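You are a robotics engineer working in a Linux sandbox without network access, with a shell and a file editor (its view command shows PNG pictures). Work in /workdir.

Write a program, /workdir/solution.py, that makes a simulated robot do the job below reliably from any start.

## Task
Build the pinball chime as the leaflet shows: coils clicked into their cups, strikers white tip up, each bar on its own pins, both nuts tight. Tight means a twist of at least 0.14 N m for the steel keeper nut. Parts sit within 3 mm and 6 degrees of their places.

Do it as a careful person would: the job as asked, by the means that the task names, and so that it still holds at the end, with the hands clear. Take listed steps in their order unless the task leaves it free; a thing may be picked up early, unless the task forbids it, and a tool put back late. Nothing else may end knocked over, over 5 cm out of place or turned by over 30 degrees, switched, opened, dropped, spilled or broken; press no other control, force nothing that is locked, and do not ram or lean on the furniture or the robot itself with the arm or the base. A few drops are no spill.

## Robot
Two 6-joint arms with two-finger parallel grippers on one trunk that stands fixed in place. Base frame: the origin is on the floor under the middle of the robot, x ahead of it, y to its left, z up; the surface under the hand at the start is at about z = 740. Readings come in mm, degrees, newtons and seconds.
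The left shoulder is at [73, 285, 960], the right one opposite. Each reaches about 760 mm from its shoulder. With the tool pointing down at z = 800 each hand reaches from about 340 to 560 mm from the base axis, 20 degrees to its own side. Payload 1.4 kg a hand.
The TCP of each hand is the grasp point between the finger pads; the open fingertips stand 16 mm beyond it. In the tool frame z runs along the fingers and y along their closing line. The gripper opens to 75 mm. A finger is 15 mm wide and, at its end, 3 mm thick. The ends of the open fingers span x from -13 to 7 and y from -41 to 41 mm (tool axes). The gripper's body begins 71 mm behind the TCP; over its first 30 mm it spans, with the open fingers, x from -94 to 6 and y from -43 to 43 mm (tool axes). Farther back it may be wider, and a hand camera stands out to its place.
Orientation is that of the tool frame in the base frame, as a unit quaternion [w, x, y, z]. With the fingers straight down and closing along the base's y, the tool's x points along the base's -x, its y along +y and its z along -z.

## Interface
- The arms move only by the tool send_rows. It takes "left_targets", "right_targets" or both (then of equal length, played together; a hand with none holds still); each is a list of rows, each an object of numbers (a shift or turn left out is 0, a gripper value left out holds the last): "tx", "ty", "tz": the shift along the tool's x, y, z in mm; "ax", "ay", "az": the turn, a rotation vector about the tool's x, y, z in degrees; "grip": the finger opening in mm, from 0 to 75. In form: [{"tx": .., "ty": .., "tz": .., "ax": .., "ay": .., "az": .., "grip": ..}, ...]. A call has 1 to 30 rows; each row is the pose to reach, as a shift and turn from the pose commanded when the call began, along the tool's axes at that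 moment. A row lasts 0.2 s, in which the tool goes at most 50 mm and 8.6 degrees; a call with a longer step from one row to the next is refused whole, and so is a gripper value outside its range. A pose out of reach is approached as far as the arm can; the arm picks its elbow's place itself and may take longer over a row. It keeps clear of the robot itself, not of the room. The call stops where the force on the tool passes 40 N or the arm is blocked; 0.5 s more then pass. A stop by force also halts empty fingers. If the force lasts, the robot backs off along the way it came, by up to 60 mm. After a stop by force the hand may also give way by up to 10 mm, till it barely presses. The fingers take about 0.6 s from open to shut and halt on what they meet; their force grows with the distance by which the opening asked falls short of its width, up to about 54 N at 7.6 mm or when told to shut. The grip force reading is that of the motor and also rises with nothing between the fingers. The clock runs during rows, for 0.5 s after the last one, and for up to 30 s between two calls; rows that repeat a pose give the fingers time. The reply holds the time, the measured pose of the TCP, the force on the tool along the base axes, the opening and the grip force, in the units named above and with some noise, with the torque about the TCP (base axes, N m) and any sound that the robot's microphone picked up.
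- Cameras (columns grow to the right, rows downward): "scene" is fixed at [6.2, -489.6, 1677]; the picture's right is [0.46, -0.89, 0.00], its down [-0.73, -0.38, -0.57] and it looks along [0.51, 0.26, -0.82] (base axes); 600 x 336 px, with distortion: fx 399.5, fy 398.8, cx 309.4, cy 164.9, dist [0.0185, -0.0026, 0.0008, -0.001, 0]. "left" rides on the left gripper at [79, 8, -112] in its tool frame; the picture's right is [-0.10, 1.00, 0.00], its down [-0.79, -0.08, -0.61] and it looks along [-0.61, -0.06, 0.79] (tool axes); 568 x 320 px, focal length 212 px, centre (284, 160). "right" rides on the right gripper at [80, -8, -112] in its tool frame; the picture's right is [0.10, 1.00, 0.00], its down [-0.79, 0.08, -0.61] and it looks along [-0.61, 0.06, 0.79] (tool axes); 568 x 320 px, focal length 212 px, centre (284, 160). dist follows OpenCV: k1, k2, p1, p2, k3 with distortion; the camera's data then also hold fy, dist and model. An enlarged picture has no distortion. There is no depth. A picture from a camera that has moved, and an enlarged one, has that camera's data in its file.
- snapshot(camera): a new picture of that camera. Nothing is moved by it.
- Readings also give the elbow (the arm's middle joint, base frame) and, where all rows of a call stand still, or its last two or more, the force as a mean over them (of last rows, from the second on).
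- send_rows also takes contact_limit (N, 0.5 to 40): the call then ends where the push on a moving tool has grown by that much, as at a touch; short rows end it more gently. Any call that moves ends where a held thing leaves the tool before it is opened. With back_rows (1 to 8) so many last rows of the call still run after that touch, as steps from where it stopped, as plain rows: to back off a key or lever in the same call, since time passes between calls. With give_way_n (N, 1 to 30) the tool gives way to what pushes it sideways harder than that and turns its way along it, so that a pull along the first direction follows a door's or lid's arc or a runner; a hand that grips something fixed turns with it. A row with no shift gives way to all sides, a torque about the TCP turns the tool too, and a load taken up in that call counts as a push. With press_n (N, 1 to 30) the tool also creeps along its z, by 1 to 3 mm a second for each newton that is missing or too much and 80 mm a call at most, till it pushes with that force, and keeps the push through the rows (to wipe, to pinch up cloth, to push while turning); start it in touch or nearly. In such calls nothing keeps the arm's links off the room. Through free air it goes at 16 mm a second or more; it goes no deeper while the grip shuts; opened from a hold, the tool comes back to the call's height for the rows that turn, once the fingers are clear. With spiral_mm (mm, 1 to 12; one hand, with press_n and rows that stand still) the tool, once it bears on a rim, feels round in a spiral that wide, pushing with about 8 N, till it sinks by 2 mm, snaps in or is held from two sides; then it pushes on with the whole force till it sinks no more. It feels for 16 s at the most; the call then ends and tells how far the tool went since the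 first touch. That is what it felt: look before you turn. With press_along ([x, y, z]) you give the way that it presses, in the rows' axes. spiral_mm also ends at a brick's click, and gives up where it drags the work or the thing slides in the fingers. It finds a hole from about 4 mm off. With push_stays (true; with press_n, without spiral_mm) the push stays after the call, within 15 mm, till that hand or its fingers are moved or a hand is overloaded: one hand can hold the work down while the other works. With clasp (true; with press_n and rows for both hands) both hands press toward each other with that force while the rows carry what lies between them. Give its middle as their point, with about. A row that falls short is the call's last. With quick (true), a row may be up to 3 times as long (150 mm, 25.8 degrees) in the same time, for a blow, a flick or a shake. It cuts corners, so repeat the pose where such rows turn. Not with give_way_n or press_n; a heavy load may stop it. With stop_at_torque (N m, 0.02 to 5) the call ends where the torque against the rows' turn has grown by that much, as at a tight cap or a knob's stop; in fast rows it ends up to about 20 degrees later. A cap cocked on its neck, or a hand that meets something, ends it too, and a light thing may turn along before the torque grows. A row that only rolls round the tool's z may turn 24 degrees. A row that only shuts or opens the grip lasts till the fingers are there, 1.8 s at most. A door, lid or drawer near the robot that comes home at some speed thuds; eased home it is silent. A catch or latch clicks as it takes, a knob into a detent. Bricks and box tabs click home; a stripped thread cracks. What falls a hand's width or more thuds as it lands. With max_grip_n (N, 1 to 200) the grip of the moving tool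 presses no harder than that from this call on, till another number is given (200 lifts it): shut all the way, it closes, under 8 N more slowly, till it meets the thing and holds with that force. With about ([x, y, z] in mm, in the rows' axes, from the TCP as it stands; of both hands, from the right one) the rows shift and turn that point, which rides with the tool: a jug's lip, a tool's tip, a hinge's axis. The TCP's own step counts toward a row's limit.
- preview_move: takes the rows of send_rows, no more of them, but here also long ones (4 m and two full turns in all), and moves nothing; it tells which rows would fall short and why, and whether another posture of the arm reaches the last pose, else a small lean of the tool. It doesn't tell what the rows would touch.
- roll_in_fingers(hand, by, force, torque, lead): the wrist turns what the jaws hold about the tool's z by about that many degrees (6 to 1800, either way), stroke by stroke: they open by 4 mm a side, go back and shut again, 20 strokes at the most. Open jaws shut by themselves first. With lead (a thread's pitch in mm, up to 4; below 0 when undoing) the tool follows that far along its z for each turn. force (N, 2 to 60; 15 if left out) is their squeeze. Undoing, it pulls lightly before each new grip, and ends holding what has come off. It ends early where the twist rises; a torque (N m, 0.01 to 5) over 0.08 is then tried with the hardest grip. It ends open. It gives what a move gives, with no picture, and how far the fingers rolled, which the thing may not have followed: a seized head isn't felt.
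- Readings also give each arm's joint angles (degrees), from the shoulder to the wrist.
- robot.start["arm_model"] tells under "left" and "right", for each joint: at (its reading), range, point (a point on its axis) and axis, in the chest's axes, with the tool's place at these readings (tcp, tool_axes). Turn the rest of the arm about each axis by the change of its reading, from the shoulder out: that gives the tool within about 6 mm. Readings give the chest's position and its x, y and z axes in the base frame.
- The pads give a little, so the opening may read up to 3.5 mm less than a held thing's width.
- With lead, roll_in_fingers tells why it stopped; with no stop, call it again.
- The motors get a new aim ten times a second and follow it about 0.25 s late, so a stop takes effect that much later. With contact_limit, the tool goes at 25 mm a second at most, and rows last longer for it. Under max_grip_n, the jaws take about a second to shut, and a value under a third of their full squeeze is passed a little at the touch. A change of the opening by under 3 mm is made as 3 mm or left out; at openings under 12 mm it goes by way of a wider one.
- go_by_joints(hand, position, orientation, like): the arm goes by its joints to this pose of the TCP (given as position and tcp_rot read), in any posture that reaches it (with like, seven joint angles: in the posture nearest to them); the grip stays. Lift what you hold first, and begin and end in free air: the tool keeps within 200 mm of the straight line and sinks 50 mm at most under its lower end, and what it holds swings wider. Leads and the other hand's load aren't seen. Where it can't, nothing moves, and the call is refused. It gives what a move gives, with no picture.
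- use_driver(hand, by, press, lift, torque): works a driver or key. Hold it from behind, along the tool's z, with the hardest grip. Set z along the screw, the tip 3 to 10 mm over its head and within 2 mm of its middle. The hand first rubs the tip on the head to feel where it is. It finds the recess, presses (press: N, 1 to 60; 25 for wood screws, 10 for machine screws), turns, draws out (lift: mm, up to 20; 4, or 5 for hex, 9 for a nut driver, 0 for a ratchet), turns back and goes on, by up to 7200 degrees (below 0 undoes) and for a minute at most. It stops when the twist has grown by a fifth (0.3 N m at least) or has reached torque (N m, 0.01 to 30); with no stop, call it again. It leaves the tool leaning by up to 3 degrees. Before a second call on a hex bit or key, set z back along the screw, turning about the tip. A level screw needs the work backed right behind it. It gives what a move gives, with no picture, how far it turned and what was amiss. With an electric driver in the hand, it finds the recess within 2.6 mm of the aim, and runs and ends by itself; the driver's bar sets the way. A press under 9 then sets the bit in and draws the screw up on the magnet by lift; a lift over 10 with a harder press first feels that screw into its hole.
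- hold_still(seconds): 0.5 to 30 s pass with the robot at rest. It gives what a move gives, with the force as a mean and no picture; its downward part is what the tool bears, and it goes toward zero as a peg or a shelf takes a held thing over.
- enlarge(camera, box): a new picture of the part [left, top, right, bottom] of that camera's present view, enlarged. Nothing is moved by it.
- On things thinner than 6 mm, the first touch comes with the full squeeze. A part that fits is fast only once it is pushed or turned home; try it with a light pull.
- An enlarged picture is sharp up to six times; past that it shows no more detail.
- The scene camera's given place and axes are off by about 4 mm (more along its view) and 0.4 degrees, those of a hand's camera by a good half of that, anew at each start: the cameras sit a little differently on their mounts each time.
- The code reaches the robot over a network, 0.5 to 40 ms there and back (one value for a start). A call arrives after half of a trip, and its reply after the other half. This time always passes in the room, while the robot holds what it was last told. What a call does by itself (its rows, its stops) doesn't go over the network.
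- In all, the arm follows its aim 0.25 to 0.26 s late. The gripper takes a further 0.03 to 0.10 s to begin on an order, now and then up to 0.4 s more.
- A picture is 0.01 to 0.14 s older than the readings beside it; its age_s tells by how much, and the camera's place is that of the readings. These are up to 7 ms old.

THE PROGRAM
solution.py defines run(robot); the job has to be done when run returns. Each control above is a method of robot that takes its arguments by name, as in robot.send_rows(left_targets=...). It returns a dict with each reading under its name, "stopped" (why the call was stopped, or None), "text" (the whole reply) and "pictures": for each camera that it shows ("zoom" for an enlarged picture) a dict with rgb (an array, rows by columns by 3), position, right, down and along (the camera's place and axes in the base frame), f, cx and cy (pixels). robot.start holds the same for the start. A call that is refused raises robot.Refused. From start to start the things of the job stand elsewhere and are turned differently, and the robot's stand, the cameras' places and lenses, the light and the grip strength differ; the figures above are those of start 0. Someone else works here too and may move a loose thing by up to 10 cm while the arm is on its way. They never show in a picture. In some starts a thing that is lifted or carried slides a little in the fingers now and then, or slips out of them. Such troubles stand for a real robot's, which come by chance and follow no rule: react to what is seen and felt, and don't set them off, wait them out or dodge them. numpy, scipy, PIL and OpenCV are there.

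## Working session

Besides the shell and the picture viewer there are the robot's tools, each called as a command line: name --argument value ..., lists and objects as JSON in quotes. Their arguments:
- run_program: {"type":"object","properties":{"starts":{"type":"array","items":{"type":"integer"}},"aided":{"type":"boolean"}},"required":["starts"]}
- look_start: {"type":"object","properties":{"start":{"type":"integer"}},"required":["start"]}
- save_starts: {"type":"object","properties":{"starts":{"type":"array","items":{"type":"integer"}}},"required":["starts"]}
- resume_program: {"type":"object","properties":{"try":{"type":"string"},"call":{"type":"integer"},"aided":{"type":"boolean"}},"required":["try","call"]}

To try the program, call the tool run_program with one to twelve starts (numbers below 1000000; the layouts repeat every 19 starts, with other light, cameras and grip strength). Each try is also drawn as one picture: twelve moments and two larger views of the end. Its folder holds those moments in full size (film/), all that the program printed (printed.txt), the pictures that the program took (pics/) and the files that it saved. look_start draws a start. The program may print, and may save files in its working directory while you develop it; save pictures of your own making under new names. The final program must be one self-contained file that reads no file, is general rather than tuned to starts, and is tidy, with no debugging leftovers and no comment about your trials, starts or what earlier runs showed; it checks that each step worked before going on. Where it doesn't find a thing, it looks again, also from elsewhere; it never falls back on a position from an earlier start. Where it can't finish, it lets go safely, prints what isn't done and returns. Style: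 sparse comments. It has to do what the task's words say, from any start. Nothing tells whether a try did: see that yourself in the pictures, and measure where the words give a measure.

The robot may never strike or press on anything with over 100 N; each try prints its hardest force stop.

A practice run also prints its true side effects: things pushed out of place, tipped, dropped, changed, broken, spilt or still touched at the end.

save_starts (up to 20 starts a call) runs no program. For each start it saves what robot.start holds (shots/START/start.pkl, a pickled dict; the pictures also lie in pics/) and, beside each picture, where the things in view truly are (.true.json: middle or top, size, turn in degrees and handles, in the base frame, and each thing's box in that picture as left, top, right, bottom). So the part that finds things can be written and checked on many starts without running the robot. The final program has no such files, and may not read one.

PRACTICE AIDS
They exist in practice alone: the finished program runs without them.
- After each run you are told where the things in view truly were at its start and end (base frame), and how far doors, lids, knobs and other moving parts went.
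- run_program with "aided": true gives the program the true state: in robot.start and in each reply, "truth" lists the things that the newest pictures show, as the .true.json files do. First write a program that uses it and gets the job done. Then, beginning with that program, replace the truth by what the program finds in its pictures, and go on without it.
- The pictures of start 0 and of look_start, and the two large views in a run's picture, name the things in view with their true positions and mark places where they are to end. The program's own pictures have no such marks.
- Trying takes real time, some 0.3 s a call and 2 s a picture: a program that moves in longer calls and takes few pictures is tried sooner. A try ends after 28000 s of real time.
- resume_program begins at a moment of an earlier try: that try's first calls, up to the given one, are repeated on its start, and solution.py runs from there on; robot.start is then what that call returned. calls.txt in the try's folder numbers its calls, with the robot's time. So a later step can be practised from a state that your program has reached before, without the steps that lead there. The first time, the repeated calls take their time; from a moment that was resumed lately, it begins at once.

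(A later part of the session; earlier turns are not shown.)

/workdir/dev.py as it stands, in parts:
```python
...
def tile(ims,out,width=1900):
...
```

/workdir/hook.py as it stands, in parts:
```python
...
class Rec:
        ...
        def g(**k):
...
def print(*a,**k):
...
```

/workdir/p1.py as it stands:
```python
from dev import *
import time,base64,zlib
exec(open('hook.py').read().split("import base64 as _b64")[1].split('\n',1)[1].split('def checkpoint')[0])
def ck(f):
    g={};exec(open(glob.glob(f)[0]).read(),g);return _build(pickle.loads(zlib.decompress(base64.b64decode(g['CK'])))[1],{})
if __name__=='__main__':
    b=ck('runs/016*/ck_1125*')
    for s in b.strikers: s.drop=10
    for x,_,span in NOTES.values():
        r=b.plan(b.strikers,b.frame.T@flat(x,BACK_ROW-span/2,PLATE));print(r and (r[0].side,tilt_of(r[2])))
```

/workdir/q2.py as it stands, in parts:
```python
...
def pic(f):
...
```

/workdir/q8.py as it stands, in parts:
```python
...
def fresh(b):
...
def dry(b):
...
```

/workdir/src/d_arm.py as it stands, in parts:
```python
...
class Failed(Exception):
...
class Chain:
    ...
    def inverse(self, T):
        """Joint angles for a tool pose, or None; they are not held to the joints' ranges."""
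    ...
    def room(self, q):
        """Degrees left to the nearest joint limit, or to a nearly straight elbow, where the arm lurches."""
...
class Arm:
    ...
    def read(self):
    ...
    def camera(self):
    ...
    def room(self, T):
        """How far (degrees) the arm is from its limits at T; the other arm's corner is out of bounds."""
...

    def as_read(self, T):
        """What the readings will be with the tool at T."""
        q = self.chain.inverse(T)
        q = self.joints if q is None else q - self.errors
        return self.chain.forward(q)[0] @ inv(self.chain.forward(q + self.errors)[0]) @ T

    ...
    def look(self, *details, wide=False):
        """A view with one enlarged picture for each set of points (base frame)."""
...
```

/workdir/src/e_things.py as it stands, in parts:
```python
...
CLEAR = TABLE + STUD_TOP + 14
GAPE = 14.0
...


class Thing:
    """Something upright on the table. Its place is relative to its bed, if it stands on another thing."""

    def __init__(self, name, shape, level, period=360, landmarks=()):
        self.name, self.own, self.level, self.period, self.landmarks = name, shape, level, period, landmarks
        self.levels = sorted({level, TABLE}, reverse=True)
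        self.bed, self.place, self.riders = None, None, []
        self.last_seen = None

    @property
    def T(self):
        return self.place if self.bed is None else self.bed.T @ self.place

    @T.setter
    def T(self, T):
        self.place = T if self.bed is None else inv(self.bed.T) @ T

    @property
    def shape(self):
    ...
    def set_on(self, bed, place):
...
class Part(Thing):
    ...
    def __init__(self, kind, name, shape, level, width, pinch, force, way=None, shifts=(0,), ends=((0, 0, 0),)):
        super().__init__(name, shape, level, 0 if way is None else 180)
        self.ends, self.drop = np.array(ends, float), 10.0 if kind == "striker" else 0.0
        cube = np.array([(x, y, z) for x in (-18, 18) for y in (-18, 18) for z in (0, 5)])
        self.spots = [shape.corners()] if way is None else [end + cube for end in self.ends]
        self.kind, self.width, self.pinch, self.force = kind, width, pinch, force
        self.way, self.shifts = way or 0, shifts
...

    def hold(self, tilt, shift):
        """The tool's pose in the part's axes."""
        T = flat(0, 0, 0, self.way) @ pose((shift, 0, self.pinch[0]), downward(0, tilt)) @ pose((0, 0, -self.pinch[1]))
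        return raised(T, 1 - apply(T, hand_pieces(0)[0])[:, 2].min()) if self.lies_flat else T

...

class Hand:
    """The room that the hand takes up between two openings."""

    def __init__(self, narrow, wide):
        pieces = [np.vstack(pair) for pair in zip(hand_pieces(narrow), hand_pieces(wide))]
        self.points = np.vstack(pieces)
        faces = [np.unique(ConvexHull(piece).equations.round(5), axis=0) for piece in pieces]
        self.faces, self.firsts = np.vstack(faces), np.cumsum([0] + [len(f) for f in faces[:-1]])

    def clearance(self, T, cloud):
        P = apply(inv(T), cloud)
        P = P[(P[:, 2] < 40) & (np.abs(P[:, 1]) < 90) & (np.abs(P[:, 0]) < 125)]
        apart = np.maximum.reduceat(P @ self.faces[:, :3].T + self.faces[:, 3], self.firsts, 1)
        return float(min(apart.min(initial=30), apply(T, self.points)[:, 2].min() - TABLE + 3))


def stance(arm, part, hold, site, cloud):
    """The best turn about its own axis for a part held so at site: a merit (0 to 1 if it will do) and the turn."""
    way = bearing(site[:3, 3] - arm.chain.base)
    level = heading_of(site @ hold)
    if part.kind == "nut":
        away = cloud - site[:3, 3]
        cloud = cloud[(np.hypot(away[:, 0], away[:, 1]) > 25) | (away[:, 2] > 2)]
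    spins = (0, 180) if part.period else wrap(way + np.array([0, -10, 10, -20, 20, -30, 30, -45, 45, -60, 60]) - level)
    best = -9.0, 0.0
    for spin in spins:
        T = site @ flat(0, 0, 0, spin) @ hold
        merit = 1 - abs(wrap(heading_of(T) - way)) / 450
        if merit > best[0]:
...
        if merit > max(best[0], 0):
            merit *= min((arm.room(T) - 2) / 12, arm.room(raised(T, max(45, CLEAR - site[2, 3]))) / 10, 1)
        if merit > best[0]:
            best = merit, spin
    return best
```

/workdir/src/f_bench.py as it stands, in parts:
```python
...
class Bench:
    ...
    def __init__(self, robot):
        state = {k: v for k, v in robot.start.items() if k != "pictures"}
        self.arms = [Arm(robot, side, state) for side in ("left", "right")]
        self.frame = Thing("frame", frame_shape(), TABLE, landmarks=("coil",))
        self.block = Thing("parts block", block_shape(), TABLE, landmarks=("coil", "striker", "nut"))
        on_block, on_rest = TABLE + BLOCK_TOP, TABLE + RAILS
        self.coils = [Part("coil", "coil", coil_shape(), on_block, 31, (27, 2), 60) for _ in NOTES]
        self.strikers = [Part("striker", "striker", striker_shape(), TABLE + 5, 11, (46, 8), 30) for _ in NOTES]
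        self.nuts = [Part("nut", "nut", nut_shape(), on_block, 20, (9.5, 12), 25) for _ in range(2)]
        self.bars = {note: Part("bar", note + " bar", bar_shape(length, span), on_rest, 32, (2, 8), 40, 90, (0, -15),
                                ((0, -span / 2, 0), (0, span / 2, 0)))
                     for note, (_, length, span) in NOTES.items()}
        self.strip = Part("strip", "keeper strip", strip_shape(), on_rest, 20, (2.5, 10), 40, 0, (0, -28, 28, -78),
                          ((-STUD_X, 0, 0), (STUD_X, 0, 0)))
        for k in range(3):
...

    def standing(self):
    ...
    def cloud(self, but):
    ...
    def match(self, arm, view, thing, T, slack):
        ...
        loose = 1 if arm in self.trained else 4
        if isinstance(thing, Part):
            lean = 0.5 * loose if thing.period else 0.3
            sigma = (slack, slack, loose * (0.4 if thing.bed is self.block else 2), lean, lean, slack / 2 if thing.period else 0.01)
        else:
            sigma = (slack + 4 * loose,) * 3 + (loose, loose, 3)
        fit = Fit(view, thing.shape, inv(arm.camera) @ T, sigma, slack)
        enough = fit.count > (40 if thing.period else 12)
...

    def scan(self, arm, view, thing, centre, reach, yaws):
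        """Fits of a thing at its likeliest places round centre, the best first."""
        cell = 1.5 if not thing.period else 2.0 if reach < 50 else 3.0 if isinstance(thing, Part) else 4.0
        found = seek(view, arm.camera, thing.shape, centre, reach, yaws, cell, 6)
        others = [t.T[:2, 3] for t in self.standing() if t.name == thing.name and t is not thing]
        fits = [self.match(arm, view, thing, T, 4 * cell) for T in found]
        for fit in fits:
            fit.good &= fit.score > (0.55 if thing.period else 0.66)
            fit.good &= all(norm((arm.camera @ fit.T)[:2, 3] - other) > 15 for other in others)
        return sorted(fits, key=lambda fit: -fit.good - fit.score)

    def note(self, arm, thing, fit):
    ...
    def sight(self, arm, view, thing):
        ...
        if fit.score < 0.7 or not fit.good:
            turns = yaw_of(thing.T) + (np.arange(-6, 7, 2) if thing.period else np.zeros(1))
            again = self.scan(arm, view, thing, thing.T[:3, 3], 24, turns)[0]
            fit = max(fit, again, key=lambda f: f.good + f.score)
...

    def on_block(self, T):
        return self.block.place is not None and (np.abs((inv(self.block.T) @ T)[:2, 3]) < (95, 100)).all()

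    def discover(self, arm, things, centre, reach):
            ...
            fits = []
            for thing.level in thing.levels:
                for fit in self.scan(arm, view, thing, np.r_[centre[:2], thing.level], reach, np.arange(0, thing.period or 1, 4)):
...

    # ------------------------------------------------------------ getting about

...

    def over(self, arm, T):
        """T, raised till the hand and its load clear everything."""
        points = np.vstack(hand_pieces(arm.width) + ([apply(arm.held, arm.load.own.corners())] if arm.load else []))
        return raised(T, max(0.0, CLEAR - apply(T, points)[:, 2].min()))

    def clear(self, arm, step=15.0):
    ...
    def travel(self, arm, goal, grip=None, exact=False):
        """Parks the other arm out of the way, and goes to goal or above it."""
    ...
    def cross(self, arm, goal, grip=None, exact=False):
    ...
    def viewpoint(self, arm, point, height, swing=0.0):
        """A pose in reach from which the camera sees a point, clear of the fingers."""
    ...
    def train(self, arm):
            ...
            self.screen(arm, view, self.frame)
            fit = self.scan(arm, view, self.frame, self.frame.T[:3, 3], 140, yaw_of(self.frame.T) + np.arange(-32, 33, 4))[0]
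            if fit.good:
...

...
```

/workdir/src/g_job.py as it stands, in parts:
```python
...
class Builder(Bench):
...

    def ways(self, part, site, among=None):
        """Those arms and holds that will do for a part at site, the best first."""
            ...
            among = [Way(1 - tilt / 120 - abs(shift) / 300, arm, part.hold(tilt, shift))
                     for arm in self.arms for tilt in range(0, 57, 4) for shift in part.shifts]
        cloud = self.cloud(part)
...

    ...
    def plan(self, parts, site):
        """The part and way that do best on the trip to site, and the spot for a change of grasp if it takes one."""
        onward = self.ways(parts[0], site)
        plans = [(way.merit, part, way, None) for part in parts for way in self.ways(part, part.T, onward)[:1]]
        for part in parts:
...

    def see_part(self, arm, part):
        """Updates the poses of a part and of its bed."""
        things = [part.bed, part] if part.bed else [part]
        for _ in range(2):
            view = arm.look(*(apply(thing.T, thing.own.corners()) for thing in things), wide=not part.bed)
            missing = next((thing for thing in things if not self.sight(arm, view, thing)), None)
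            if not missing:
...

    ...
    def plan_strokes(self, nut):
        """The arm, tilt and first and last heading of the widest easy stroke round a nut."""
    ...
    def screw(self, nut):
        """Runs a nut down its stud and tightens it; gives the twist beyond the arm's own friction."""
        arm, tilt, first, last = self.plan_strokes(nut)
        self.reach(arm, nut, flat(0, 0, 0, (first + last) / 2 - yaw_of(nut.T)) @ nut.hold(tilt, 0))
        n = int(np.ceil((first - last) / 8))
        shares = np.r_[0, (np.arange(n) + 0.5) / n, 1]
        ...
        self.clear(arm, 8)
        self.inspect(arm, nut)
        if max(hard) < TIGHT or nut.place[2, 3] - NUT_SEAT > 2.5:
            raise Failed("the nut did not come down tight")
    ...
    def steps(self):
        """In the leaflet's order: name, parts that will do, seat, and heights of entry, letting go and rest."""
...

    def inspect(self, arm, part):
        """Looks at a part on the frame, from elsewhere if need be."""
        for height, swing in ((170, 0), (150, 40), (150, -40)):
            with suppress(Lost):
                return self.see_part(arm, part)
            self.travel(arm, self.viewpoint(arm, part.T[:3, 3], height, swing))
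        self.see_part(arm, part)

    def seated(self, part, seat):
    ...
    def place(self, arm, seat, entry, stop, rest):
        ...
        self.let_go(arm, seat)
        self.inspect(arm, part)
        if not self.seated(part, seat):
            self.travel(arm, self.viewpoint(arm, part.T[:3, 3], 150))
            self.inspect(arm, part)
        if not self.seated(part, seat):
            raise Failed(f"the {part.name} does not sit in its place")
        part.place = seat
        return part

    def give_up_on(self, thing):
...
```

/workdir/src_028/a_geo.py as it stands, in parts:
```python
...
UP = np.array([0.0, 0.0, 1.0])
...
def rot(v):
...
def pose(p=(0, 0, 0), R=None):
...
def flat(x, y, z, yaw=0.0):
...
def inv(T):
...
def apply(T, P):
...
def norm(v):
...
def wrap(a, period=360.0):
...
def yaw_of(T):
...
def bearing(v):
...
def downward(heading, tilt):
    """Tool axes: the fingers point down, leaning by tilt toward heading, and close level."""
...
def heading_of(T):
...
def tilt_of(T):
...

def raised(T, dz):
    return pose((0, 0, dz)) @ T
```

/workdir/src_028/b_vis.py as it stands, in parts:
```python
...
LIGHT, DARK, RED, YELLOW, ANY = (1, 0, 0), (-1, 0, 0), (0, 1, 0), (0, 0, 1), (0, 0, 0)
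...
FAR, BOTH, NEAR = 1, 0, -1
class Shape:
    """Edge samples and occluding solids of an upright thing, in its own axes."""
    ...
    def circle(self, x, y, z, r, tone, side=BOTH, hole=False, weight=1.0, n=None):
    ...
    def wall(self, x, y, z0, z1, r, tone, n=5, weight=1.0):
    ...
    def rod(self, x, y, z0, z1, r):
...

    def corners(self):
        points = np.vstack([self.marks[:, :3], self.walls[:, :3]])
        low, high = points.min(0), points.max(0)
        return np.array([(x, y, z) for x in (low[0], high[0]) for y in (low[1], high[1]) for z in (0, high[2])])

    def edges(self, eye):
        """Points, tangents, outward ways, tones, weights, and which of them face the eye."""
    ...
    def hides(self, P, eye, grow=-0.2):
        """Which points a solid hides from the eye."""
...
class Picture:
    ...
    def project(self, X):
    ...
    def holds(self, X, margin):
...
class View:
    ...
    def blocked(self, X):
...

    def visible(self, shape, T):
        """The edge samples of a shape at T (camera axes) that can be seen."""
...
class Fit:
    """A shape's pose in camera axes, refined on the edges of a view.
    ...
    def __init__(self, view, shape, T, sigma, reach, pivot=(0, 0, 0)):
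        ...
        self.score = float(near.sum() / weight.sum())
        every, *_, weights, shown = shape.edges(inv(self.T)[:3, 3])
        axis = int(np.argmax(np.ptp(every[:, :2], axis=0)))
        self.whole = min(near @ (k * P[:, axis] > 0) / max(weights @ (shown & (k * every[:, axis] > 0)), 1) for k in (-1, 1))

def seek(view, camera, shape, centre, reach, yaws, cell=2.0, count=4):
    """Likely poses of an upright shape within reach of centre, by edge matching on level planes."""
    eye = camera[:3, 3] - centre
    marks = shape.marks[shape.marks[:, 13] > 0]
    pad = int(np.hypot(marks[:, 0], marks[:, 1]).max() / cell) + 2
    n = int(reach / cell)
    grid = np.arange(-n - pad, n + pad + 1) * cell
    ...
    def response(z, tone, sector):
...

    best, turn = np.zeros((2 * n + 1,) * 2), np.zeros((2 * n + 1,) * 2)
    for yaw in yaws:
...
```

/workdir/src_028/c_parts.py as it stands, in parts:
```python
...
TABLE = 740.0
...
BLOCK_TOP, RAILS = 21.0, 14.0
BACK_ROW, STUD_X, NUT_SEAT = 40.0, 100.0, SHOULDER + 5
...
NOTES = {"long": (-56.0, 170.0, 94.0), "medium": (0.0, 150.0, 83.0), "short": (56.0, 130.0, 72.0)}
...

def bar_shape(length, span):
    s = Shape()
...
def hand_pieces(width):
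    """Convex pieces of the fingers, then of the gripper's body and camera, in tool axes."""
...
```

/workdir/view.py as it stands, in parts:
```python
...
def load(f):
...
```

View /workdir/tmp/v.png

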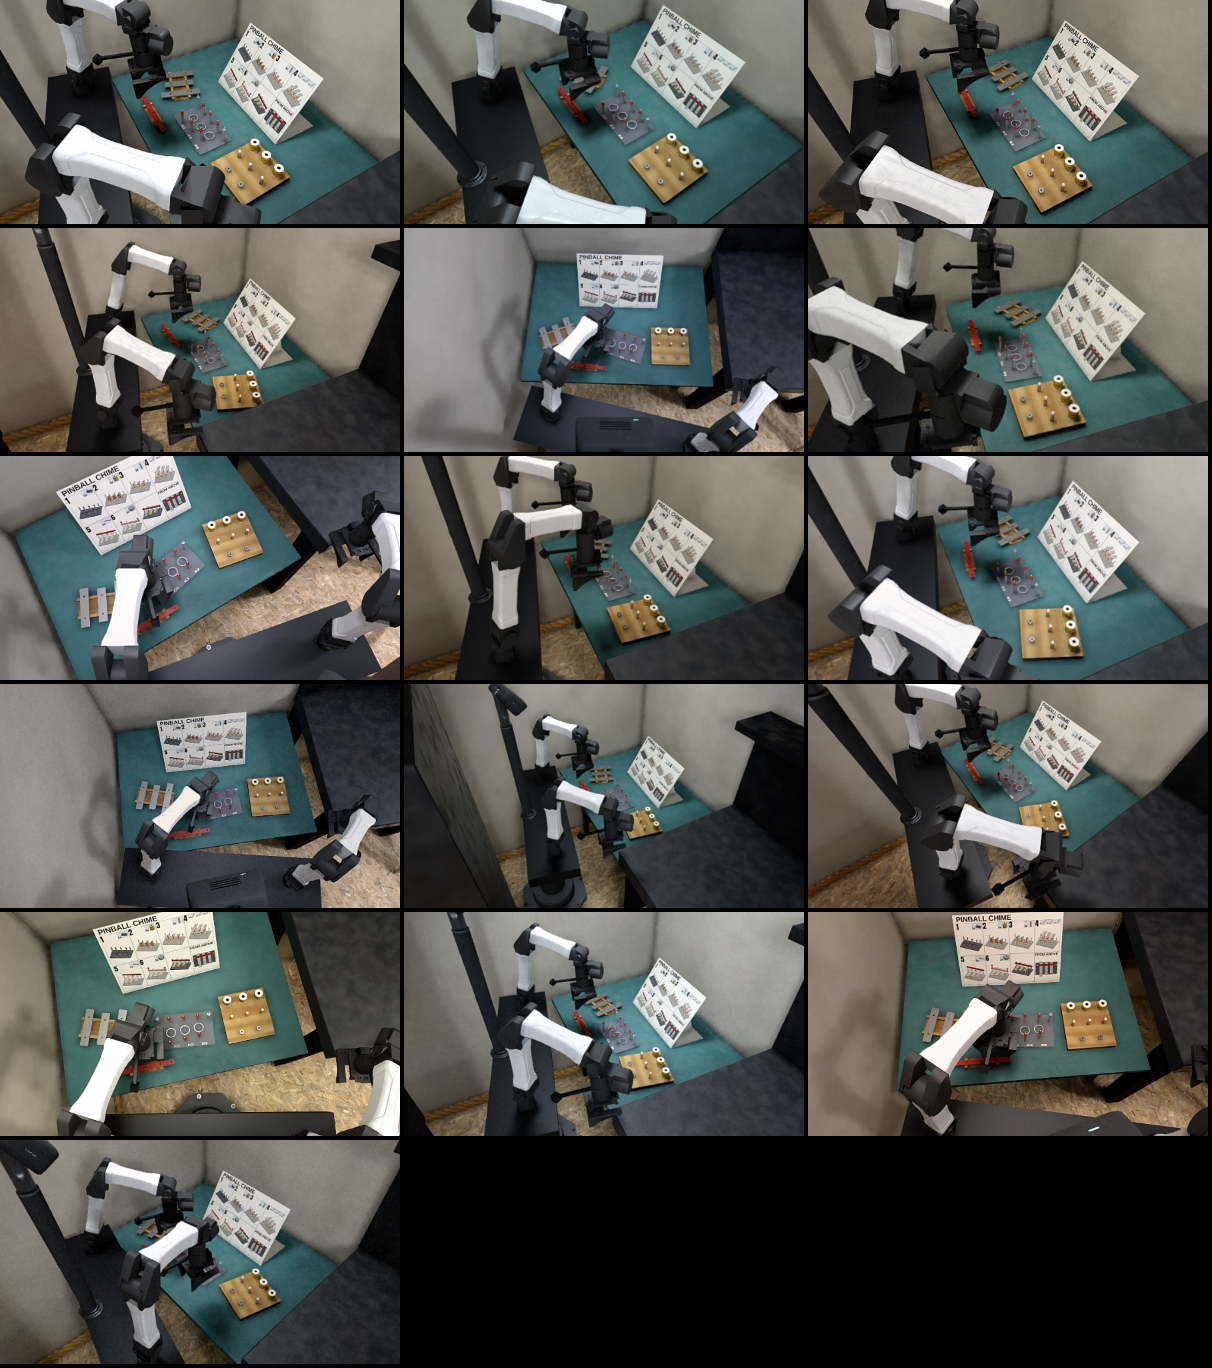

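```bash
cd /workdir && cat > q14.py <<'E'
from q2 import *
import json
d=json.load(open('shots/1/pics/000_scene.true.json'))
for t in [v for v in d.values() if isinstance(v,list)][0]:
    if 'rest' in t['name']: print({k:v for k,v in t.items() if k!='box'})
b=ck('runs/031_start96/ck_*survey*')
def rect(f,T,z,w=120,l=100,k=2.5):
    p=pic(f);g=np.meshgrid(np.arange(-w,w,1/k),np.arange(l,-l,-1/k));P=apply(T,np.dstack([g[0],g[1],0*g[0]]));P[...,2]=z
    uv=p.project(apply(inv(p.pose),P)).astype(np.float32);M=cv2.remap(np.ascontiguousarray(p.rgb),uv[...,0],uv[...,1],cv2.INTER_CUBIC)
    return M
T=b.bars['short'].T
c=[]
for f in sorted(glob.glob('runs/031_start96/pics/*.png')):
    n=int(os.path.basename(f).split('_')[0])
    if 30<n<80 or 440<n<700:
        p=pic(f);P=apply(T,[(x,y,0) for x in(-70,70) for y in(-60,60)])
        if p.holds(apply(inv(p.pose),P),0).all(): c.append((p.f/norm(p.pose[:3,3]-T[:3,3]),f,n))
c.sort(reverse=True);print(c[:3])
tile([rect(f,T,754) for _,f,n in c[:2]],'tmp/v.png',1600)
E
rm tmp/v.png; python3 q14.py
```

```text
{'name': 'keeper rest', 'centre': [297.0, 202.0, 747.0], 'size': [40.0, 132.0, 14.0], 'yaw': 12.0, 'tilt': 0, 'foot_top_z': [740.0, 754.0]}
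{'name': 'chime bar rest', 'centre': [444.0, 349.0, 747.0], 'size': [190.0, 82.0, 14.0], 'yaw': -97.0, 'tilt': 0, 'foot_top_z': [740.0, 754.0]}
[(1.6295680523135214, 'runs/031_start96/pics/449_zoom.png', 449), (1.3970656979996292, 'runs/031_start96/pics/584_left.png', 584), (1.395170223495157, 'runs/031_start96/pics/588_left.png', 588)]
```

View /workdir/tmp/v.png

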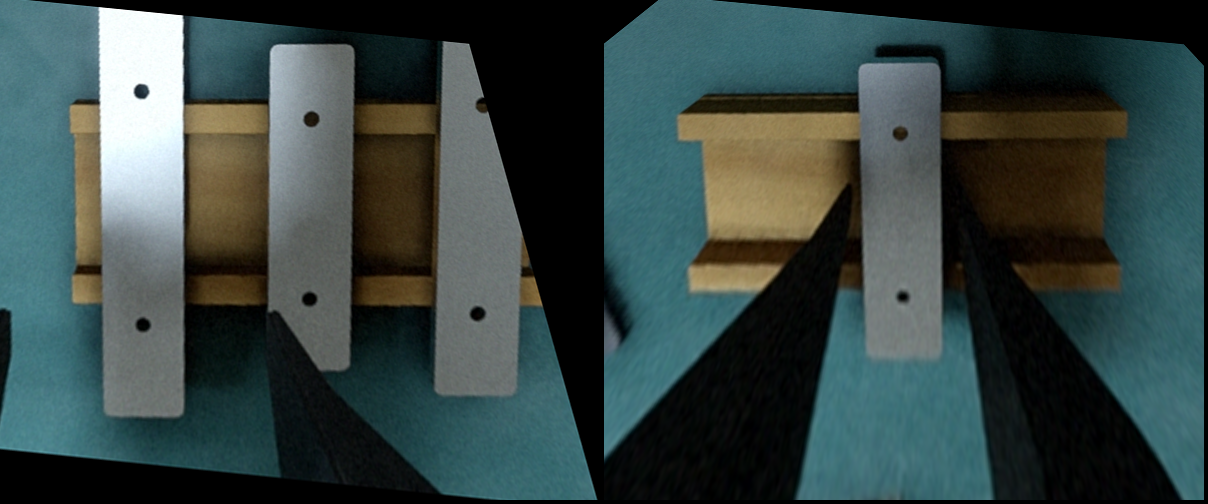

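```bash
cd /workdir && cat > q13.py <<'E'
from q8 import *
b=fresh(ck(sorted(glob.glob('runs/031_start95/ck_*'))[-1]))
print([a.errors for a in b.arms], b.frame.T[:3,3])
for (name,parts,seat,*h) in list(b.steps())[6:9]:
  p=parts[0];cloud=b.cloud(p);L=NOTES[name.split()[0]][1]/2;print(name,p.T[:3,3],yaw_of(p.T))
  for shift in (-15,-56,12-L):
    for tilt in (40,44,48,52,56):
      s=f'{shift:.0f} {tilt}: '
      for arm in b.arms:
        for site in (p.T,b.frame.T@seat):
            T=min((site@flat(0,0,0,spin)@p.hold(tilt,shift) for spin in (0,180)),key=lambda T:abs(wrap(heading_of(T))));q=arm.chain.inverse(T)
            s+=f' c{p.hand.clearance(T,cloud):4.1f} r{arm.room(T):4.0f}/{arm.room(raised(T,max(45,CLEAR-site[2,3]))):4.0f} |'
      if shift!=-15 or tilt==48: print(s)
E
python3 q13.py; grep "PLAN\|PRINT" runs/031_start95/log.txt
```

```text
[array([-0.39,  0.09,  0.82, -0.1 ,  1.23, -2.82]), array([ 1.65, -0.03,  0.18, -0.78,  1.35,  2.17])] [ 534.15 -267.85  740.33]
long bar [674.81 -54.92 754.8 ] 57.062576923120744
-15 48:  c 2.1 r -99/ -99 | c10.7 r -99/ -99 | c 2.1 r -99/ -99 | c10.7 r  51/  49 |
-56 40:  c10.4 r   2/ -99 | c 9.2 r -99/ -99 | c10.4 r -99/ -99 | c 9.2 r  51/  49 |
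-56 44:  c10.6 r  12/   7 | c 9.2 r   0/ -99 | c10.6 r -99/ -99 | c 9.2 r  54/  51 |
-56 48:  c10.7 r  19/  16 | c 9.2 r  11/   7 | c10.7 r -99/ -99 | c 9.2 r  51/  51 |
-56 52:  c 6.7 r  24/  22 | c 9.2 r  18/  16 | c 6.7 r -99/ -99 | c 9.2 r  48/  48 |
-56 56:  c-3.4 r  28/  27 | c 9.2 r  23/  22 | c-3.4 r -99/ -99 | c 9.2 r  44/  44 |
-73 40:  c10.5 r  13/   7 | c11.4 r   1/ -99 | c10.5 r -99/ -99 | c11.4 r  53/  50 |
-73 44:  c10.6 r  20/  16 | c11.1 r  12/   7 | c10.6 r -99/ -99 | c11.1 r  54/  53 |
-73 48:  c10.8 r  26/  23 | c10.6 r  19/  16 | c10.8 r -99/ -99 | c10.6 r  50/  50 |
-73 52:  c 6.8 r  30/  28 | c10.6 r  24/  22 | c 6.8 r -99/ -99 | c10.6 r  46/  46 |
-73 56:  c-3.3 r  34/  33 | c11.4 r  29/  27 | c-3.3 r -99/ -99 | c11.4 r  43/  43 |
medium bar [748.75  52.9  754.3 ] 56.461727565448946
-15 48:  c10.1 r -99/ -99 | c10.5 r -99/ -99 | c10.1 r -99/ -99 | c10.5 r  57/  57 |
-56 40:  c 9.7 r -99/ -99 | c 9.2 r -99/ -99 | c 9.7 r -99/ -99 | c 9.2 r  60/  58 |
-56 44:  c 9.8 r -99/ -99 | c 9.2 r -99/ -99 | c 9.8 r -99/ -99 | c 9.2 r  57/  57 |
-56 48:  c10.0 r   4/  -3 | c 9.2 r -99/ -99 | c10.0 r -99/ -99 | c 9.2 r  53/  54 |
-56 52:  c 5.1 r  12/  10 | c 9.2 r   3/  -2 | c 5.1 r -99/ -99 | c 9.2 r  50/  51 |
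-56 56:  c-4.9 r  18/  17 | c 9.2 r  12/   9 | c-4.9 r -99/ -99 | c 9.2 r  47/  48 |
-63 40:  c 9.7 r -99/ -99 | c10.5 r -99/ -99 | c 9.7 r -99/ -99 | c10.5 r  59/  58 |
-63 44:  c 9.8 r  -4/ -99 | c10.5 r -99/ -99 | c 9.8 r -99/ -99 | c10.5 r  55/  57 |
-63 48:  c 9.9 r   9/   4 | c10.1 r  -6/ -99 | c 9.9 r -99/ -99 | c10.1 r  52/  54 |
-63 52:  c 5.1 r  16/  13 | c10.2 r   8/   4 | c 5.1 r -99/ -99 | c10.2 r  49/  50 |
-63 56:  c-5.0 r  21/  20 | c10.5 r  15/  13 | c-5.0 r -99/ -99 | c10.5 r  47/  47 |
short bar [710.75   0.63 754.55] 56.894528280559186
-15 48:  c10.3 r -99/ -99 | c 9.2 r -99/ -99 | c10.3 r -99/ -99 | c 9.2 r  50/  53 |
-56 40:  c10.1 r -99/ -99 | c 9.4 r -99/ -99 | c10.1 r -99/ -99 | c 9.4 r  49/  53 |
-56 44:  c10.2 r   8/   1 | c 9.2 r -99/ -99 | c10.2 r -99/ -99 | c 9.2 r  46/  49 |
-56 48:  c10.4 r  15/  12 | c 9.2 r -99/ -99 | c10.4 r -99/ -99 | c 9.2 r  42/  46 |
-56 52:  c 6.1 r  21/  19 | c 9.2 r -99/ -99 | c 6.1 r -99/ -99 | c 9.2 r  39/  42 |
-56 56:  c-4.0 r  26/  25 | c 9.7 r -99/ -99 | c-4.0 r -99/ -99 | c 9.7 r  36/  39 |
-53 40:  c10.1 r -99/ -99 | c 9.2 r -99/ -99 | c10.1 r -99/ -99 | c 9.2 r  50/  54 |
-53 44:  c10.2 r   6/  -3 | c 9.2 r -99/ -99 | c10.2 r -99/ -99 | c 9.2 r  46/  50 |
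-53 48:  c10.4 r  14/  10 | c 9.2 r -99/ -99 | c10.4 r -99/ -99 | c 9.2 r  43/  46 |
-53 52:  c 6.1 r  20/  18 | c 9.2 r -99/ -99 | c 6.1 r -99/ -99 | c 9.2 r  40/  43 |
-53 56:  c-4.0 r  25/  23 | c 9.2 r -99/ -99 | c-4.0 r -99/ -99 | c 9.2 r  37/  39 |
#104 PLAN coil [ 510.15 -480.63  762.1 ] right merit 0.54 tilt 20 [-0.68  0.   28.88]  None 0.4 s
#150 PLAN coil [ 481.69 -535.87  761.17] right merit 0.6 tilt 20 [-0.68  0.   28.88]  None 1.0 s
#207 PLAN coil [ 452.   -592.75  761.71] right merit 0.58 tilt 20 [-0.68  0.   28.88]  None 0.3 s
#251 PLAN striker [ 391.87 -560.68  745.56] right merit 0.66 tilt 16 [-2.21  0.   53.69]  None 1.1 s
#301 PLAN striker [ 448.35 -449.1   744.77] right merit 0.82 tilt 8 [-1.11  0.   53.92]  None 0.9 s
#363 PLAN striker [ 420.38 -504.06  745.17] right merit 0.9 tilt 4 [-0.56  0.   53.98]  None 0.5 s
#408 PRINT s(f"no hand can take the {parts[0].name} to its place")
```

```bash
cd /workdir && python3 - <<'E'
def sub(f,a,b,n=1):
    s=open(f).read();assert s.count(a)>=1,(f,a);assert n==0 or s.count(a)==n,(f,a,s.count(a));open(f,'w').write(s.replace(a,b))
b,e,f,g=('src/'+x for x in('b_vis.py','e_things.py','f_bench.py','g_job.py'))
sub(f,"(2, 8), 40, 90, (0, -15),\n                                ((0,","(2, 8), 40, 90,\n                                (0, -15, min(12 - length / 2, -55)), ((0,")
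sub(g,"def ways(self, part, site, among=None):","def ways(self, part, site, among=None, steepest=56):")
sub(g,"for tilt in range(0, 57, 4) for shift","for tilt in range(0, steepest + 1, 4) for shift")
sub(g,"        onward = self.ways(parts[0], site)\n","        onward = self.ways(parts[0], site, steepest=36 if parts[0].period else 56)\n")
sub(b,'''        every, *_, weights, shown = shape.edges(inv(self.T)[:3, 3])
''','''        eye = inv(self.T)[:3, 3]
        every, _, out, _, weights, shown = shape.edges(eye)
        shown &= ~shape.hides(every + 0.4 * out, eye)
''')
sub(g,'''        """Updates the poses of a part and of its bed."""
        things = [part.bed, part] if part.bed else [part]
        for _ in range(2):
            view = arm.look(*(apply(thing.T, thing.own.corners()) for thing in things), wide=not part.bed)
''','''        """Updates the pose of a part, and that of its bed if enough of it is in view."""
        for _ in range(2):
            things = [part.bed, part] if part.bed else [part]
            view = arm.look(*(apply(thing.T, thing.own.corners()) for thing in things), wide=not part.bed)
            if part.bed and len(view.visible(part.bed.shape, inv(arm.camera) @ part.bed.T)[0]) < 70:
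                things = [part]
''')
sub(g,'''        arm, tilt, first, last = self.plan_strokes(nut)
''','''        arm, tilt, first, last = self.plan_strokes(nut)
        self.review(arm, nut)
''')
sub(g,'''        self.inspect(arm, nut)
        if max(hard)''','''        nut.place = flat(*nut.place[:2, 3], NUT_SEAT + 1.5)
        self.review(arm, nut)
        if max(hard)''')
sub(g,'''        for height, swing in ((170, 0), (150, 40), (150, -40)):
            with suppress(Lost):
                return self.see_part(arm, part)
            self.travel(arm, self.viewpoint(arm, part.T[:3, 3], height, swing))
        self.see_part(arm, part)
''','''        for height, swing in ((150, 0), (140, 35), (140, -35)):
            self.travel(arm, self.viewpoint(arm, (part.T[:3, 3] + self.frame.T[:3, 3]) / 2, height, swing))
            try:
                return self.see_part(arm, part)
            except Lost as why:
                lost = why
        raise lost
''')
sub(g,'''    def inspect(self, arm, part):
        """Looks at a part on the frame, from elsewhere if need be."""''','''    def review(self, arm, part):
        """Looks at the frame and a part on it from above, and from the sides if need be."""''')
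sub(g,'''        self.inspect(arm, part)
        if not self.seated(part, seat):
            self.travel(arm, self.viewpoint(arm, part.T[:3, 3], 150))
            self.inspect(arm, part)
        if not self.seated(part, seat):
            raise Failed(f"the {part.name} does not sit in its place")
        part.place = seat
        return part
''','''        for look in (self.see_part, self.review):
            with suppress(Lost):
                look(arm, part)
                if self.seated(part, seat):
                    part.place = seat
                    return part
        self.review(arm, part)
        if not self.seated(part, seat):
            raise Failed(f"the {part.name} does not sit in its place")
        part.place = seat
        return part
''')
E
cat > q15.py <<'E'
from q8 import *
b=fresh(ck(sorted(glob.glob('runs/031_start95/ck_*'))[-1]));st=list(b.steps())[6:];b.steps=lambda:st
print(dry(b))
E
python3 q15.py; grep -n "sees frame" runs/031_start9[678]/log.txt runs/031_start1*/log.txt | grep -o "0\.[0-9]* n=[0-9]*" | sed 's/n=//' | awk '{c=int($2/30)*30; if(c>210)c=210; n[c]++; s[c]+=$1; if($1<0.62)l[c]++} END{for(k in n)print k,n[k],s[k]/n[k],l[k]}' | sort -n; grep -c MISSED runs/031*/log.txt | tr '\n' ' '
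```

```text
l48:0.1>[ 600. -120.]-100>r28:0.2 l48:0.0>[ 380. -280.]-179>r4:0.2 l48:0.1>[ 380. -320.]-163>r-0:0.3 r12:0.7 r28:0.7/r48,120 r4:0.9/r6,180
30 5 0.888 
60 4 0.89 
90 1 0.86 
120 2 0.825 
150 3 0.8 
180 3 0.746667 
210 1197 0.778338 2
runs/031_start100/log.txt:0 runs/031_start101/log.txt:0 runs/031_start105/log.txt:0 runs/031_start108/log.txt:0 runs/031_start110/log.txt:0 runs/031_start111/log.txt:0 runs/031_start112/log.txt:2 runs/031_start113/log.txt:2 runs/031_start95/log.txt:0 runs/031_start96/log.txt:0 runs/031_start97/log.txt:2 runs/031_start98/log.txt:0 
```

```bash
cd /workdir && cp -r src src_031 && python3 - <<'E'
def sub(f,a,b,n=1):
    s=open(f).read();assert s.count(a)>=1,(f,a);assert n==0 or s.count(a)==n,(f,a,s.count(a));open(f,'w').write(s.replace(a,b))
def cut(f,a,b,new):
    s=open(f).read();i=s.index(a);j=s.index(b,i) if b else len(s);open(f,'w').write(s[:i]+new+s[j:])
a_,b,c,d,e,f,g=('src/'+x for x in('a_geo.py','b_vis.py','c_parts.py','d_arm.py','e_things.py','f_bench.py','g_job.py'))
sub(a_,'''def raised(T, dz):
    return pose((0, 0, dz)) @ T
''','''def raised(T, dz):
    return pose((0, 0, dz)) @ T


def yawed(T, angles):
    return [flat(0, 0, 0, angle) @ T for angle in angles]


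def lying(T):
    return abs(T[2, 2]) < 0.7
''')
sub(b,'''axis = int(np.argmax(np.ptp(every[:, :2], axis=0)))''','''axis = int(np.argmax(np.ptp(every[:, :2], axis=0) * (1, 1.2)))''')
sub(b,'''def seek(view, camera, shape, centre, reach, yaws, cell=2.0, count=4):
    """Likely poses of an upright shape within reach of centre, by edge matching on level planes."""
    eye = camera[:3, 3] - centre
    marks = shape.marks[shape.marks[:, 13] > 0]
    pad = int(np.hypot(marks[:, 0], marks[:, 1]).max() / cell) + 2
''','''def seek(view, camera, shape, centre, reach, poses, cell, count=6):
    """Likely places within reach of centre for a shape in one of the poses, by edge matching on level planes."""
    eye = camera[:3, 3] - centre
    pad = int(np.hypot(*apply(poses[0], shape.corners())[:, :2].T).max() / cell) + 3
''')
cut(b,"    best, turn = np.zeros((2 * n + 1,) * 2)",None,'''    best, which = np.zeros((2 * n + 1,) * 2), np.zeros((2 * n + 1,) * 2, int)
    for k, T in enumerate(poses):
        local = apply(inv(T), eye)
        P, tangent, out, tones, weight, shown = shape.edges(local)
        share = np.cumsum(weight * (shown & ~shape.hides(P + 0.4 * out, local) & (np.abs(tangent @ T[2, :3]) < 0.8)))
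        used = np.searchsorted(share, (np.arange(140) + 0.5) / 140 * share[-1])
        P, tangent, out = apply(T, P[used]), tangent[used] @ T[:3, :3].T, out[used] @ T[:3, :3].T
        ray = (P - eye) / (P - eye)[:, 2:]
        normals = np.cross(tangent - ray * tangent[:, 2:], UP)
        normals *= np.where(np.sum(normals * (out - ray * out[:, 2:]), 1) < 0, -1, 1)[:, None]
        total = np.zeros(best.shape, np.uint16)
        for p, normal, tone in zip(P, normals, tones[used]):
            i, j = np.round(p[:2] / cell).astype(int) + pad
            r = response(round(p[2] / cell) * cell, tuple(tone), round(bearing(normal) / 22.5) % 16)
            total += r[j:j + 2 * n + 1, i:i + 2 * n + 1]
        total = cv2.blur(total.astype(np.float32), (3, 3))
        which, best = np.where(total > best, k, which), np.maximum(total, best)
    found = []
    for _ in range(count):
        j, i = np.unravel_index(best.argmax(), best.shape)
        found.append(pose(centre + cell * np.array([i - n, j - n, 0])) @ poses[which[j, i]])
        cv2.circle(best, (int(i), int(j)), int(3 + 4 / cell), 0, -1)
    return found
''')
sub(b,'''    def visible(self, shape, T):''','''    def skin(self, T, r, heights):
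        """Tones on the near side of a cylinder, by height and angle; NaN where it is not seen."""
        a = np.radians(bearing(inv(T)[:3, 3]) + np.arange(-60, 61, 3))
        X = apply(T, np.dstack(np.broadcast_arrays(r * np.cos(a), r * np.sin(a), np.array(heights)[:, None])))
        tones, which = self.tones(X)
        tones[(which < 0) | self.blocked(X.reshape(-1, 3)).reshape(which.shape)] = np.nan
        return tones

    def visible(self, shape, T):''')
sub(c,'''def bar_shape(length, span):''','''def tumbled_shape(kind):
    """A round part as it shows from any side."""
    sections, bore, bands = {
        "coil": ([(0.1, 2.8, 15.98, None), (2.8, 37, 15.53, YELLOW), (37, 39.7, 15.98, None)], 5.7, (5, 35)),
        "striker": ([(0.5, 52.5, 5.48, ANY), (52.5, 55.8, 3.08, None)], 0, (47.7,)),
        "nut": ([(0, 4.2, 6.5, ANY), (4.2, 14, 9.6, ANY)], 2.7, ())}[kind]
    s = Shape()
    for low, high, r, tone in sections:
        s.rod(0, 0, low, high, r - 0.1)
        if tone:
            s.wall(0, 0, low + 0.5, high - 0.5, r, tone, int((high - low) / 2) + 2)
    for z, r in ((sections[0][0], sections[0][2]), (sections[-1][1], sections[-1][2])):
        s.circle(0, 0, z, r, ANY)
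        if bore:
            s.circle(0, 0, z, bore, ANY, hole=True)
    for z in bands:
        s.circle(0, 0, z, sections[len(sections) // 3][2], ANY, NEAR)
    if kind == "nut":
        s.circle(0, 0, 4.2, 9.6, ANY)
    return s


def bar_shape(length, span):''')
cut(e,"class Thing:","    @property\n    def T(self)",'''class Thing:
    """Something on the table. Its place is relative to its bed, if it stands on another thing."""

    def __init__(self, name, shape, level, period=360, landmarks=()):
        self.name, self.own, self.level, self.period, self.landmarks = name, shape, level, period, landmarks
        self.rests = [Rest(z, shape, yawed(np.eye(4), range(0, period or 1, 4))) for z in {level, TABLE}]
        self.bed, self.place, self.riders = None, None, []
        self.last_seen = None

''')
sub(e,'''Way = namedtuple("Way", "merit arm hold")
''','''Way = namedtuple("Way", "merit arm hold")
Rest = namedtuple("Rest", "level shape poses")
''')
cut(e,"    def hold(self, tilt, shift):","class Hand:",'''        self.upright, self.middle = shape, shape.corners()[:, 2].max() / 2 * UP
        if way is None:
            tumbled = tumbled_shape(kind)
            self.on_side = pose(width / 2 * UP, rot((0, 90, 0))) @ pose(-self.middle)
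            attitudes = [yawed(self.on_side, range(0, 360, 10))] + [[self.reversed(np.eye(4))]] * (kind == "nut")
            self.rests += [Rest(z, tumbled, poses) for z in (TABLE, TABLE + BLOCK_TOP) for poses in attitudes]

    def hold(self, tilt, shift=0):
        """The tool's pose in the part's axes."""
        return flat(0, 0, 0, self.way) @ pose((shift, 0, self.pinch[0]), downward(0, tilt)) @ pose(-self.pinch[1] * UP)

    def reversed(self, T):
        return T @ pose(self.middle, rot((180, 0, 0))) @ pose(-self.middle)

    @property
    def tumbled(self):
        return self.own is not self.upright

    @property
    def low(self):
        """Whether it lies so that the fingertips must go right down to what it lies on."""
        return self.tumbled or bool(self.period) and self.level == TABLE and self.bed is None


''')
sub(e,'''1.6 if kind == "strip" else 6.0

''','''1.6 if kind == "strip" else 6.0
''')
cut(e,"def stance(",None,'''def stance(arm, part, hold, site, cloud, sway=0):
    """The merit (0 to 1 if it will do) and the best tool pose for a part held so at site; it may lean by sway."""
    way, pinch = bearing(site[:3, 3] - arm.chain.base), pose(part.pinch[1] * UP)
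    if part.kind == "nut" and not part.tumbled:
        away = cloud - site[:3, 3]
        cloud = cloud[(np.hypot(away[:, 0], away[:, 1]) > 25) | (away[:, 2] > 2)]
    if part.period:
        spins = np.array([0, 180])
    elif lying(site):
        spins = np.array([0, 180]) - heading_of(hold)
    else:
        turns = np.outer((0, 10, 20, 30, 45, 60) + (80, 100, 120) * part.tumbled, (-1, 1)).ravel()[1:]
        spins = np.sign(site[2, 2]) * (way + turns - heading_of(site @ hold))
    best = -9.0, None
    for spin in spins:
        T = site @ flat(0, 0, 0, spin) @ hold
        lean = np.clip(np.clip(tilt_of(T), -25, 44) - tilt_of(T), -sway, sway)
        T = T @ pinch @ pose(R=rot((0, -lean, 0))) @ inv(pinch)
        merit = 1 - abs(wrap(heading_of(T) - way)) / 450 - abs(tilt_of(T)) / 240 - abs(lean) / 100
        if abs(tilt_of(T)) > 70:
            continue
        if merit > best[0]:
            merit *= min((part.hand.clearance(T, cloud) - 2) / part.berth, 1)
        if merit > max(best[0], 0):
            merit *= min((arm.room(T) - 2) / 12, arm.room(raised(T, max(45, CLEAR - site[2, 3]))) / 10, 1)
        if merit > best[0]:
            best = merit, T
    return best
''')
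# bench
sub(f,'''        if isinstance(thing, Part):
            lean =''','''        if lying(T):
            sigma = (2, slack, slack, slack, 1, 0.01)
        elif isinstance(thing, Part):
            lean =''')
sub(f,"fit = Fit(view, thing.shape, inv(arm.camera) @ T, sigma, slack)","fit = Fit(view, thing.shape, inv(arm.camera) @ T, sigma, slack, thing.middle if lying(T) else (0, 0, 0))")
sub(f,"def scan(self, arm, view, thing, centre, reach, yaws):","def scan(self, arm, view, thing, centre, reach, poses):")
sub(f,"centre, reach, yaws, cell, 6)","centre, reach, poses, cell)")
sub(f,'''        others = [t.T[:2, 3] for t in self.standing() if t.name == thing.name and t is not thing]
''','''        others = [t for t in self.standing() if t.name == thing.name and t is not thing]
''')
sub(f,"all(norm((arm.camera @ fit.T)[:2, 3] - other) > 15 for other in others)","all(norm(apply(arm.camera @ fit.T, t.middle) - apply(t.T, t.middle)) > 0.7 * t.width + 3 for t in others)")
sub(f,'''            turns = yaw_of(thing.T) + (np.arange(-6, 7, 2) if thing.period else np.zeros(1))
''','''            turns = yawed(pose(R=thing.T[:3, :3]), range(-6, 7, 2) if thing.period or lying(thing.T) else [0])
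''')
sub(f,"yaw_of(self.frame.T) + np.arange(-32, 33, 4))[0]","yawed(flat(0, 0, 0, yaw_of(self.frame.T)), range(-32, 33, 4)))[0]")
cut(f,"            for thing.level in thing.levels:","    # ------------------------------------------------------------ getting about",'''            for rest in thing.rests:
                thing.own = rest.shape
                for fit in self.scan(arm, view, thing, np.r_[centre[:2], rest.level], reach, rest.poses):
                    fit.rest, fit.place = rest, arm.camera @ fit.T
                    if fit.good and (thing.period or self.on_block(apply(fit.place, thing.middle)) == (rest.level > TABLE)):
                        fits.append(fit)
            if isinstance(thing, Part):
                sure = [fit for fit in fits if fit.whole > 0.58]
            else:
                sure = [fit for fit in fits if fit.score > 0.66 and fit.whole > 0.3]
            if sure:
                fit = max(sure, key=lambda fit: fit.whole)
                thing.level, thing.own = fit.rest.level, fit.rest.shape
                if not thing.period and not thing.tumbled and thing.level > TABLE:
                    thing.set_on(self.block, inv(self.block.T) @ fit.place)
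                self.note(arm, thing, fit)
            else:
                hints += [fit.place[:3, 3] for fit in fits[:1] if fit.score > 0.65]
        return hints

''')
sub(f,'''    def on_block(self, T):
        return self.block.place is not None and (np.abs((inv(self.block.T) @ T)[:2, 3]) < (95, 100)).all()''','''    def on_block(self, point):
        return self.block.place is not None and (np.abs(apply(inv(self.block.T), point)[:2]) < (95, 100)).all()''')
sub(f,'''        points = np.vstack(hand_pieces(arm.width) + ([apply(arm.held, arm.load.own.corners())] if arm.load else []))
        return raised(T, max(0.0, CLEAR - apply(T, points)[:, 2].min()))
''','''        return raised(T, max(0.0, CLEAR - arm.lowest(T)))
''')
sub(d,'''    def as_read(self, T):''','''    def lowest(self, T):
        """The height of the lowest point of the hand and its load, with the tool at T."""
        points = hand_pieces(self.width) + ([apply(self.held, self.load.own.points())] if self.load else [])
        return float(apply(T, np.vstack(points))[:, 2].min())

    def as_read(self, T):''')
sub(b,'''    def corners(self):
        points = np.vstack([self.marks[:, :3], self.walls[:, :3]])
        low, high = points.min(0), points.max(0)
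''','''    def points(self):
        return np.vstack([self.marks[:, :3], self.marks[:, :3].clip(None, (np.inf, np.inf, 0))[self.marks[:, 2] < 6]])

    def corners(self):
        low, high = self.marks[:, :3].min(0), self.marks[:, :3].max(0)
''')
E
sed -n '/^class Part/,/^class Hand/p' src/e_things.py
```

```text
class Part(Thing):
    """A part to be fitted; round ones have no period.

    It is pinched across width, pinch[0] above its foot and pinch[1] beyond the TCP,
    with the hand heading along way (own axes).
    """

    def __init__(self, kind, name, shape, level, width, pinch, force, way=None, shifts=(0,), ends=((0, 0, 0),)):
        super().__init__(name, shape, level, 0 if way is None else 180)
        self.ends, self.drop = np.array(ends, float), 10.0 if kind == "striker" else 0.0
        cube = np.array([(x, y, z) for x in (-18, 18) for y in (-18, 18) for z in (0, 5)])
        self.spots = [shape.corners()] if way is None else [end + cube for end in self.ends]
        self.kind, self.width, self.pinch, self.force = kind, width, pinch, force
        self.way, self.shifts = way or 0, shifts
        self.hand, self.berth = Hand(width, width + GAPE), 1.6 if kind == "strip" else 6.0
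        self.upright, self.middle = shape, shape.corners()[:, 2].max() / 2 * UP
        if way is None:
            tumbled = tumbled_shape(kind)
            self.on_side = pose(width / 2 * UP, rot((0, 90, 0))) @ pose(-self.middle)
            attitudes = [yawed(self.on_side, range(0, 360, 10))] + [[self.reversed(np.eye(4))]] * (kind == "nut")
            self.rests += [Rest(z, tumbled, poses) for z in (TABLE, TABLE + BLOCK_TOP) for poses in attitudes]

    def hold(self, tilt, shift=0):
        """The tool's pose in the part's axes."""
        return flat(0, 0, 0, self.way) @ pose((shift, 0, self.pinch[0]), downward(0, tilt)) @ pose(-self.pinch[1] * UP)

    def reversed(self, T):
        return T @ pose(self.middle, rot((180, 0, 0))) @ pose(-self.middle)

    @property
    def tumbled(self):
        return self.own is not self.upright

    @property
    def low(self):
        """Whether it lies so that the fingertips must go right down to what it lies on."""
        return self.tumbled or bool(self.period) and self.level == TABLE and self.bed is None


class Hand:
```

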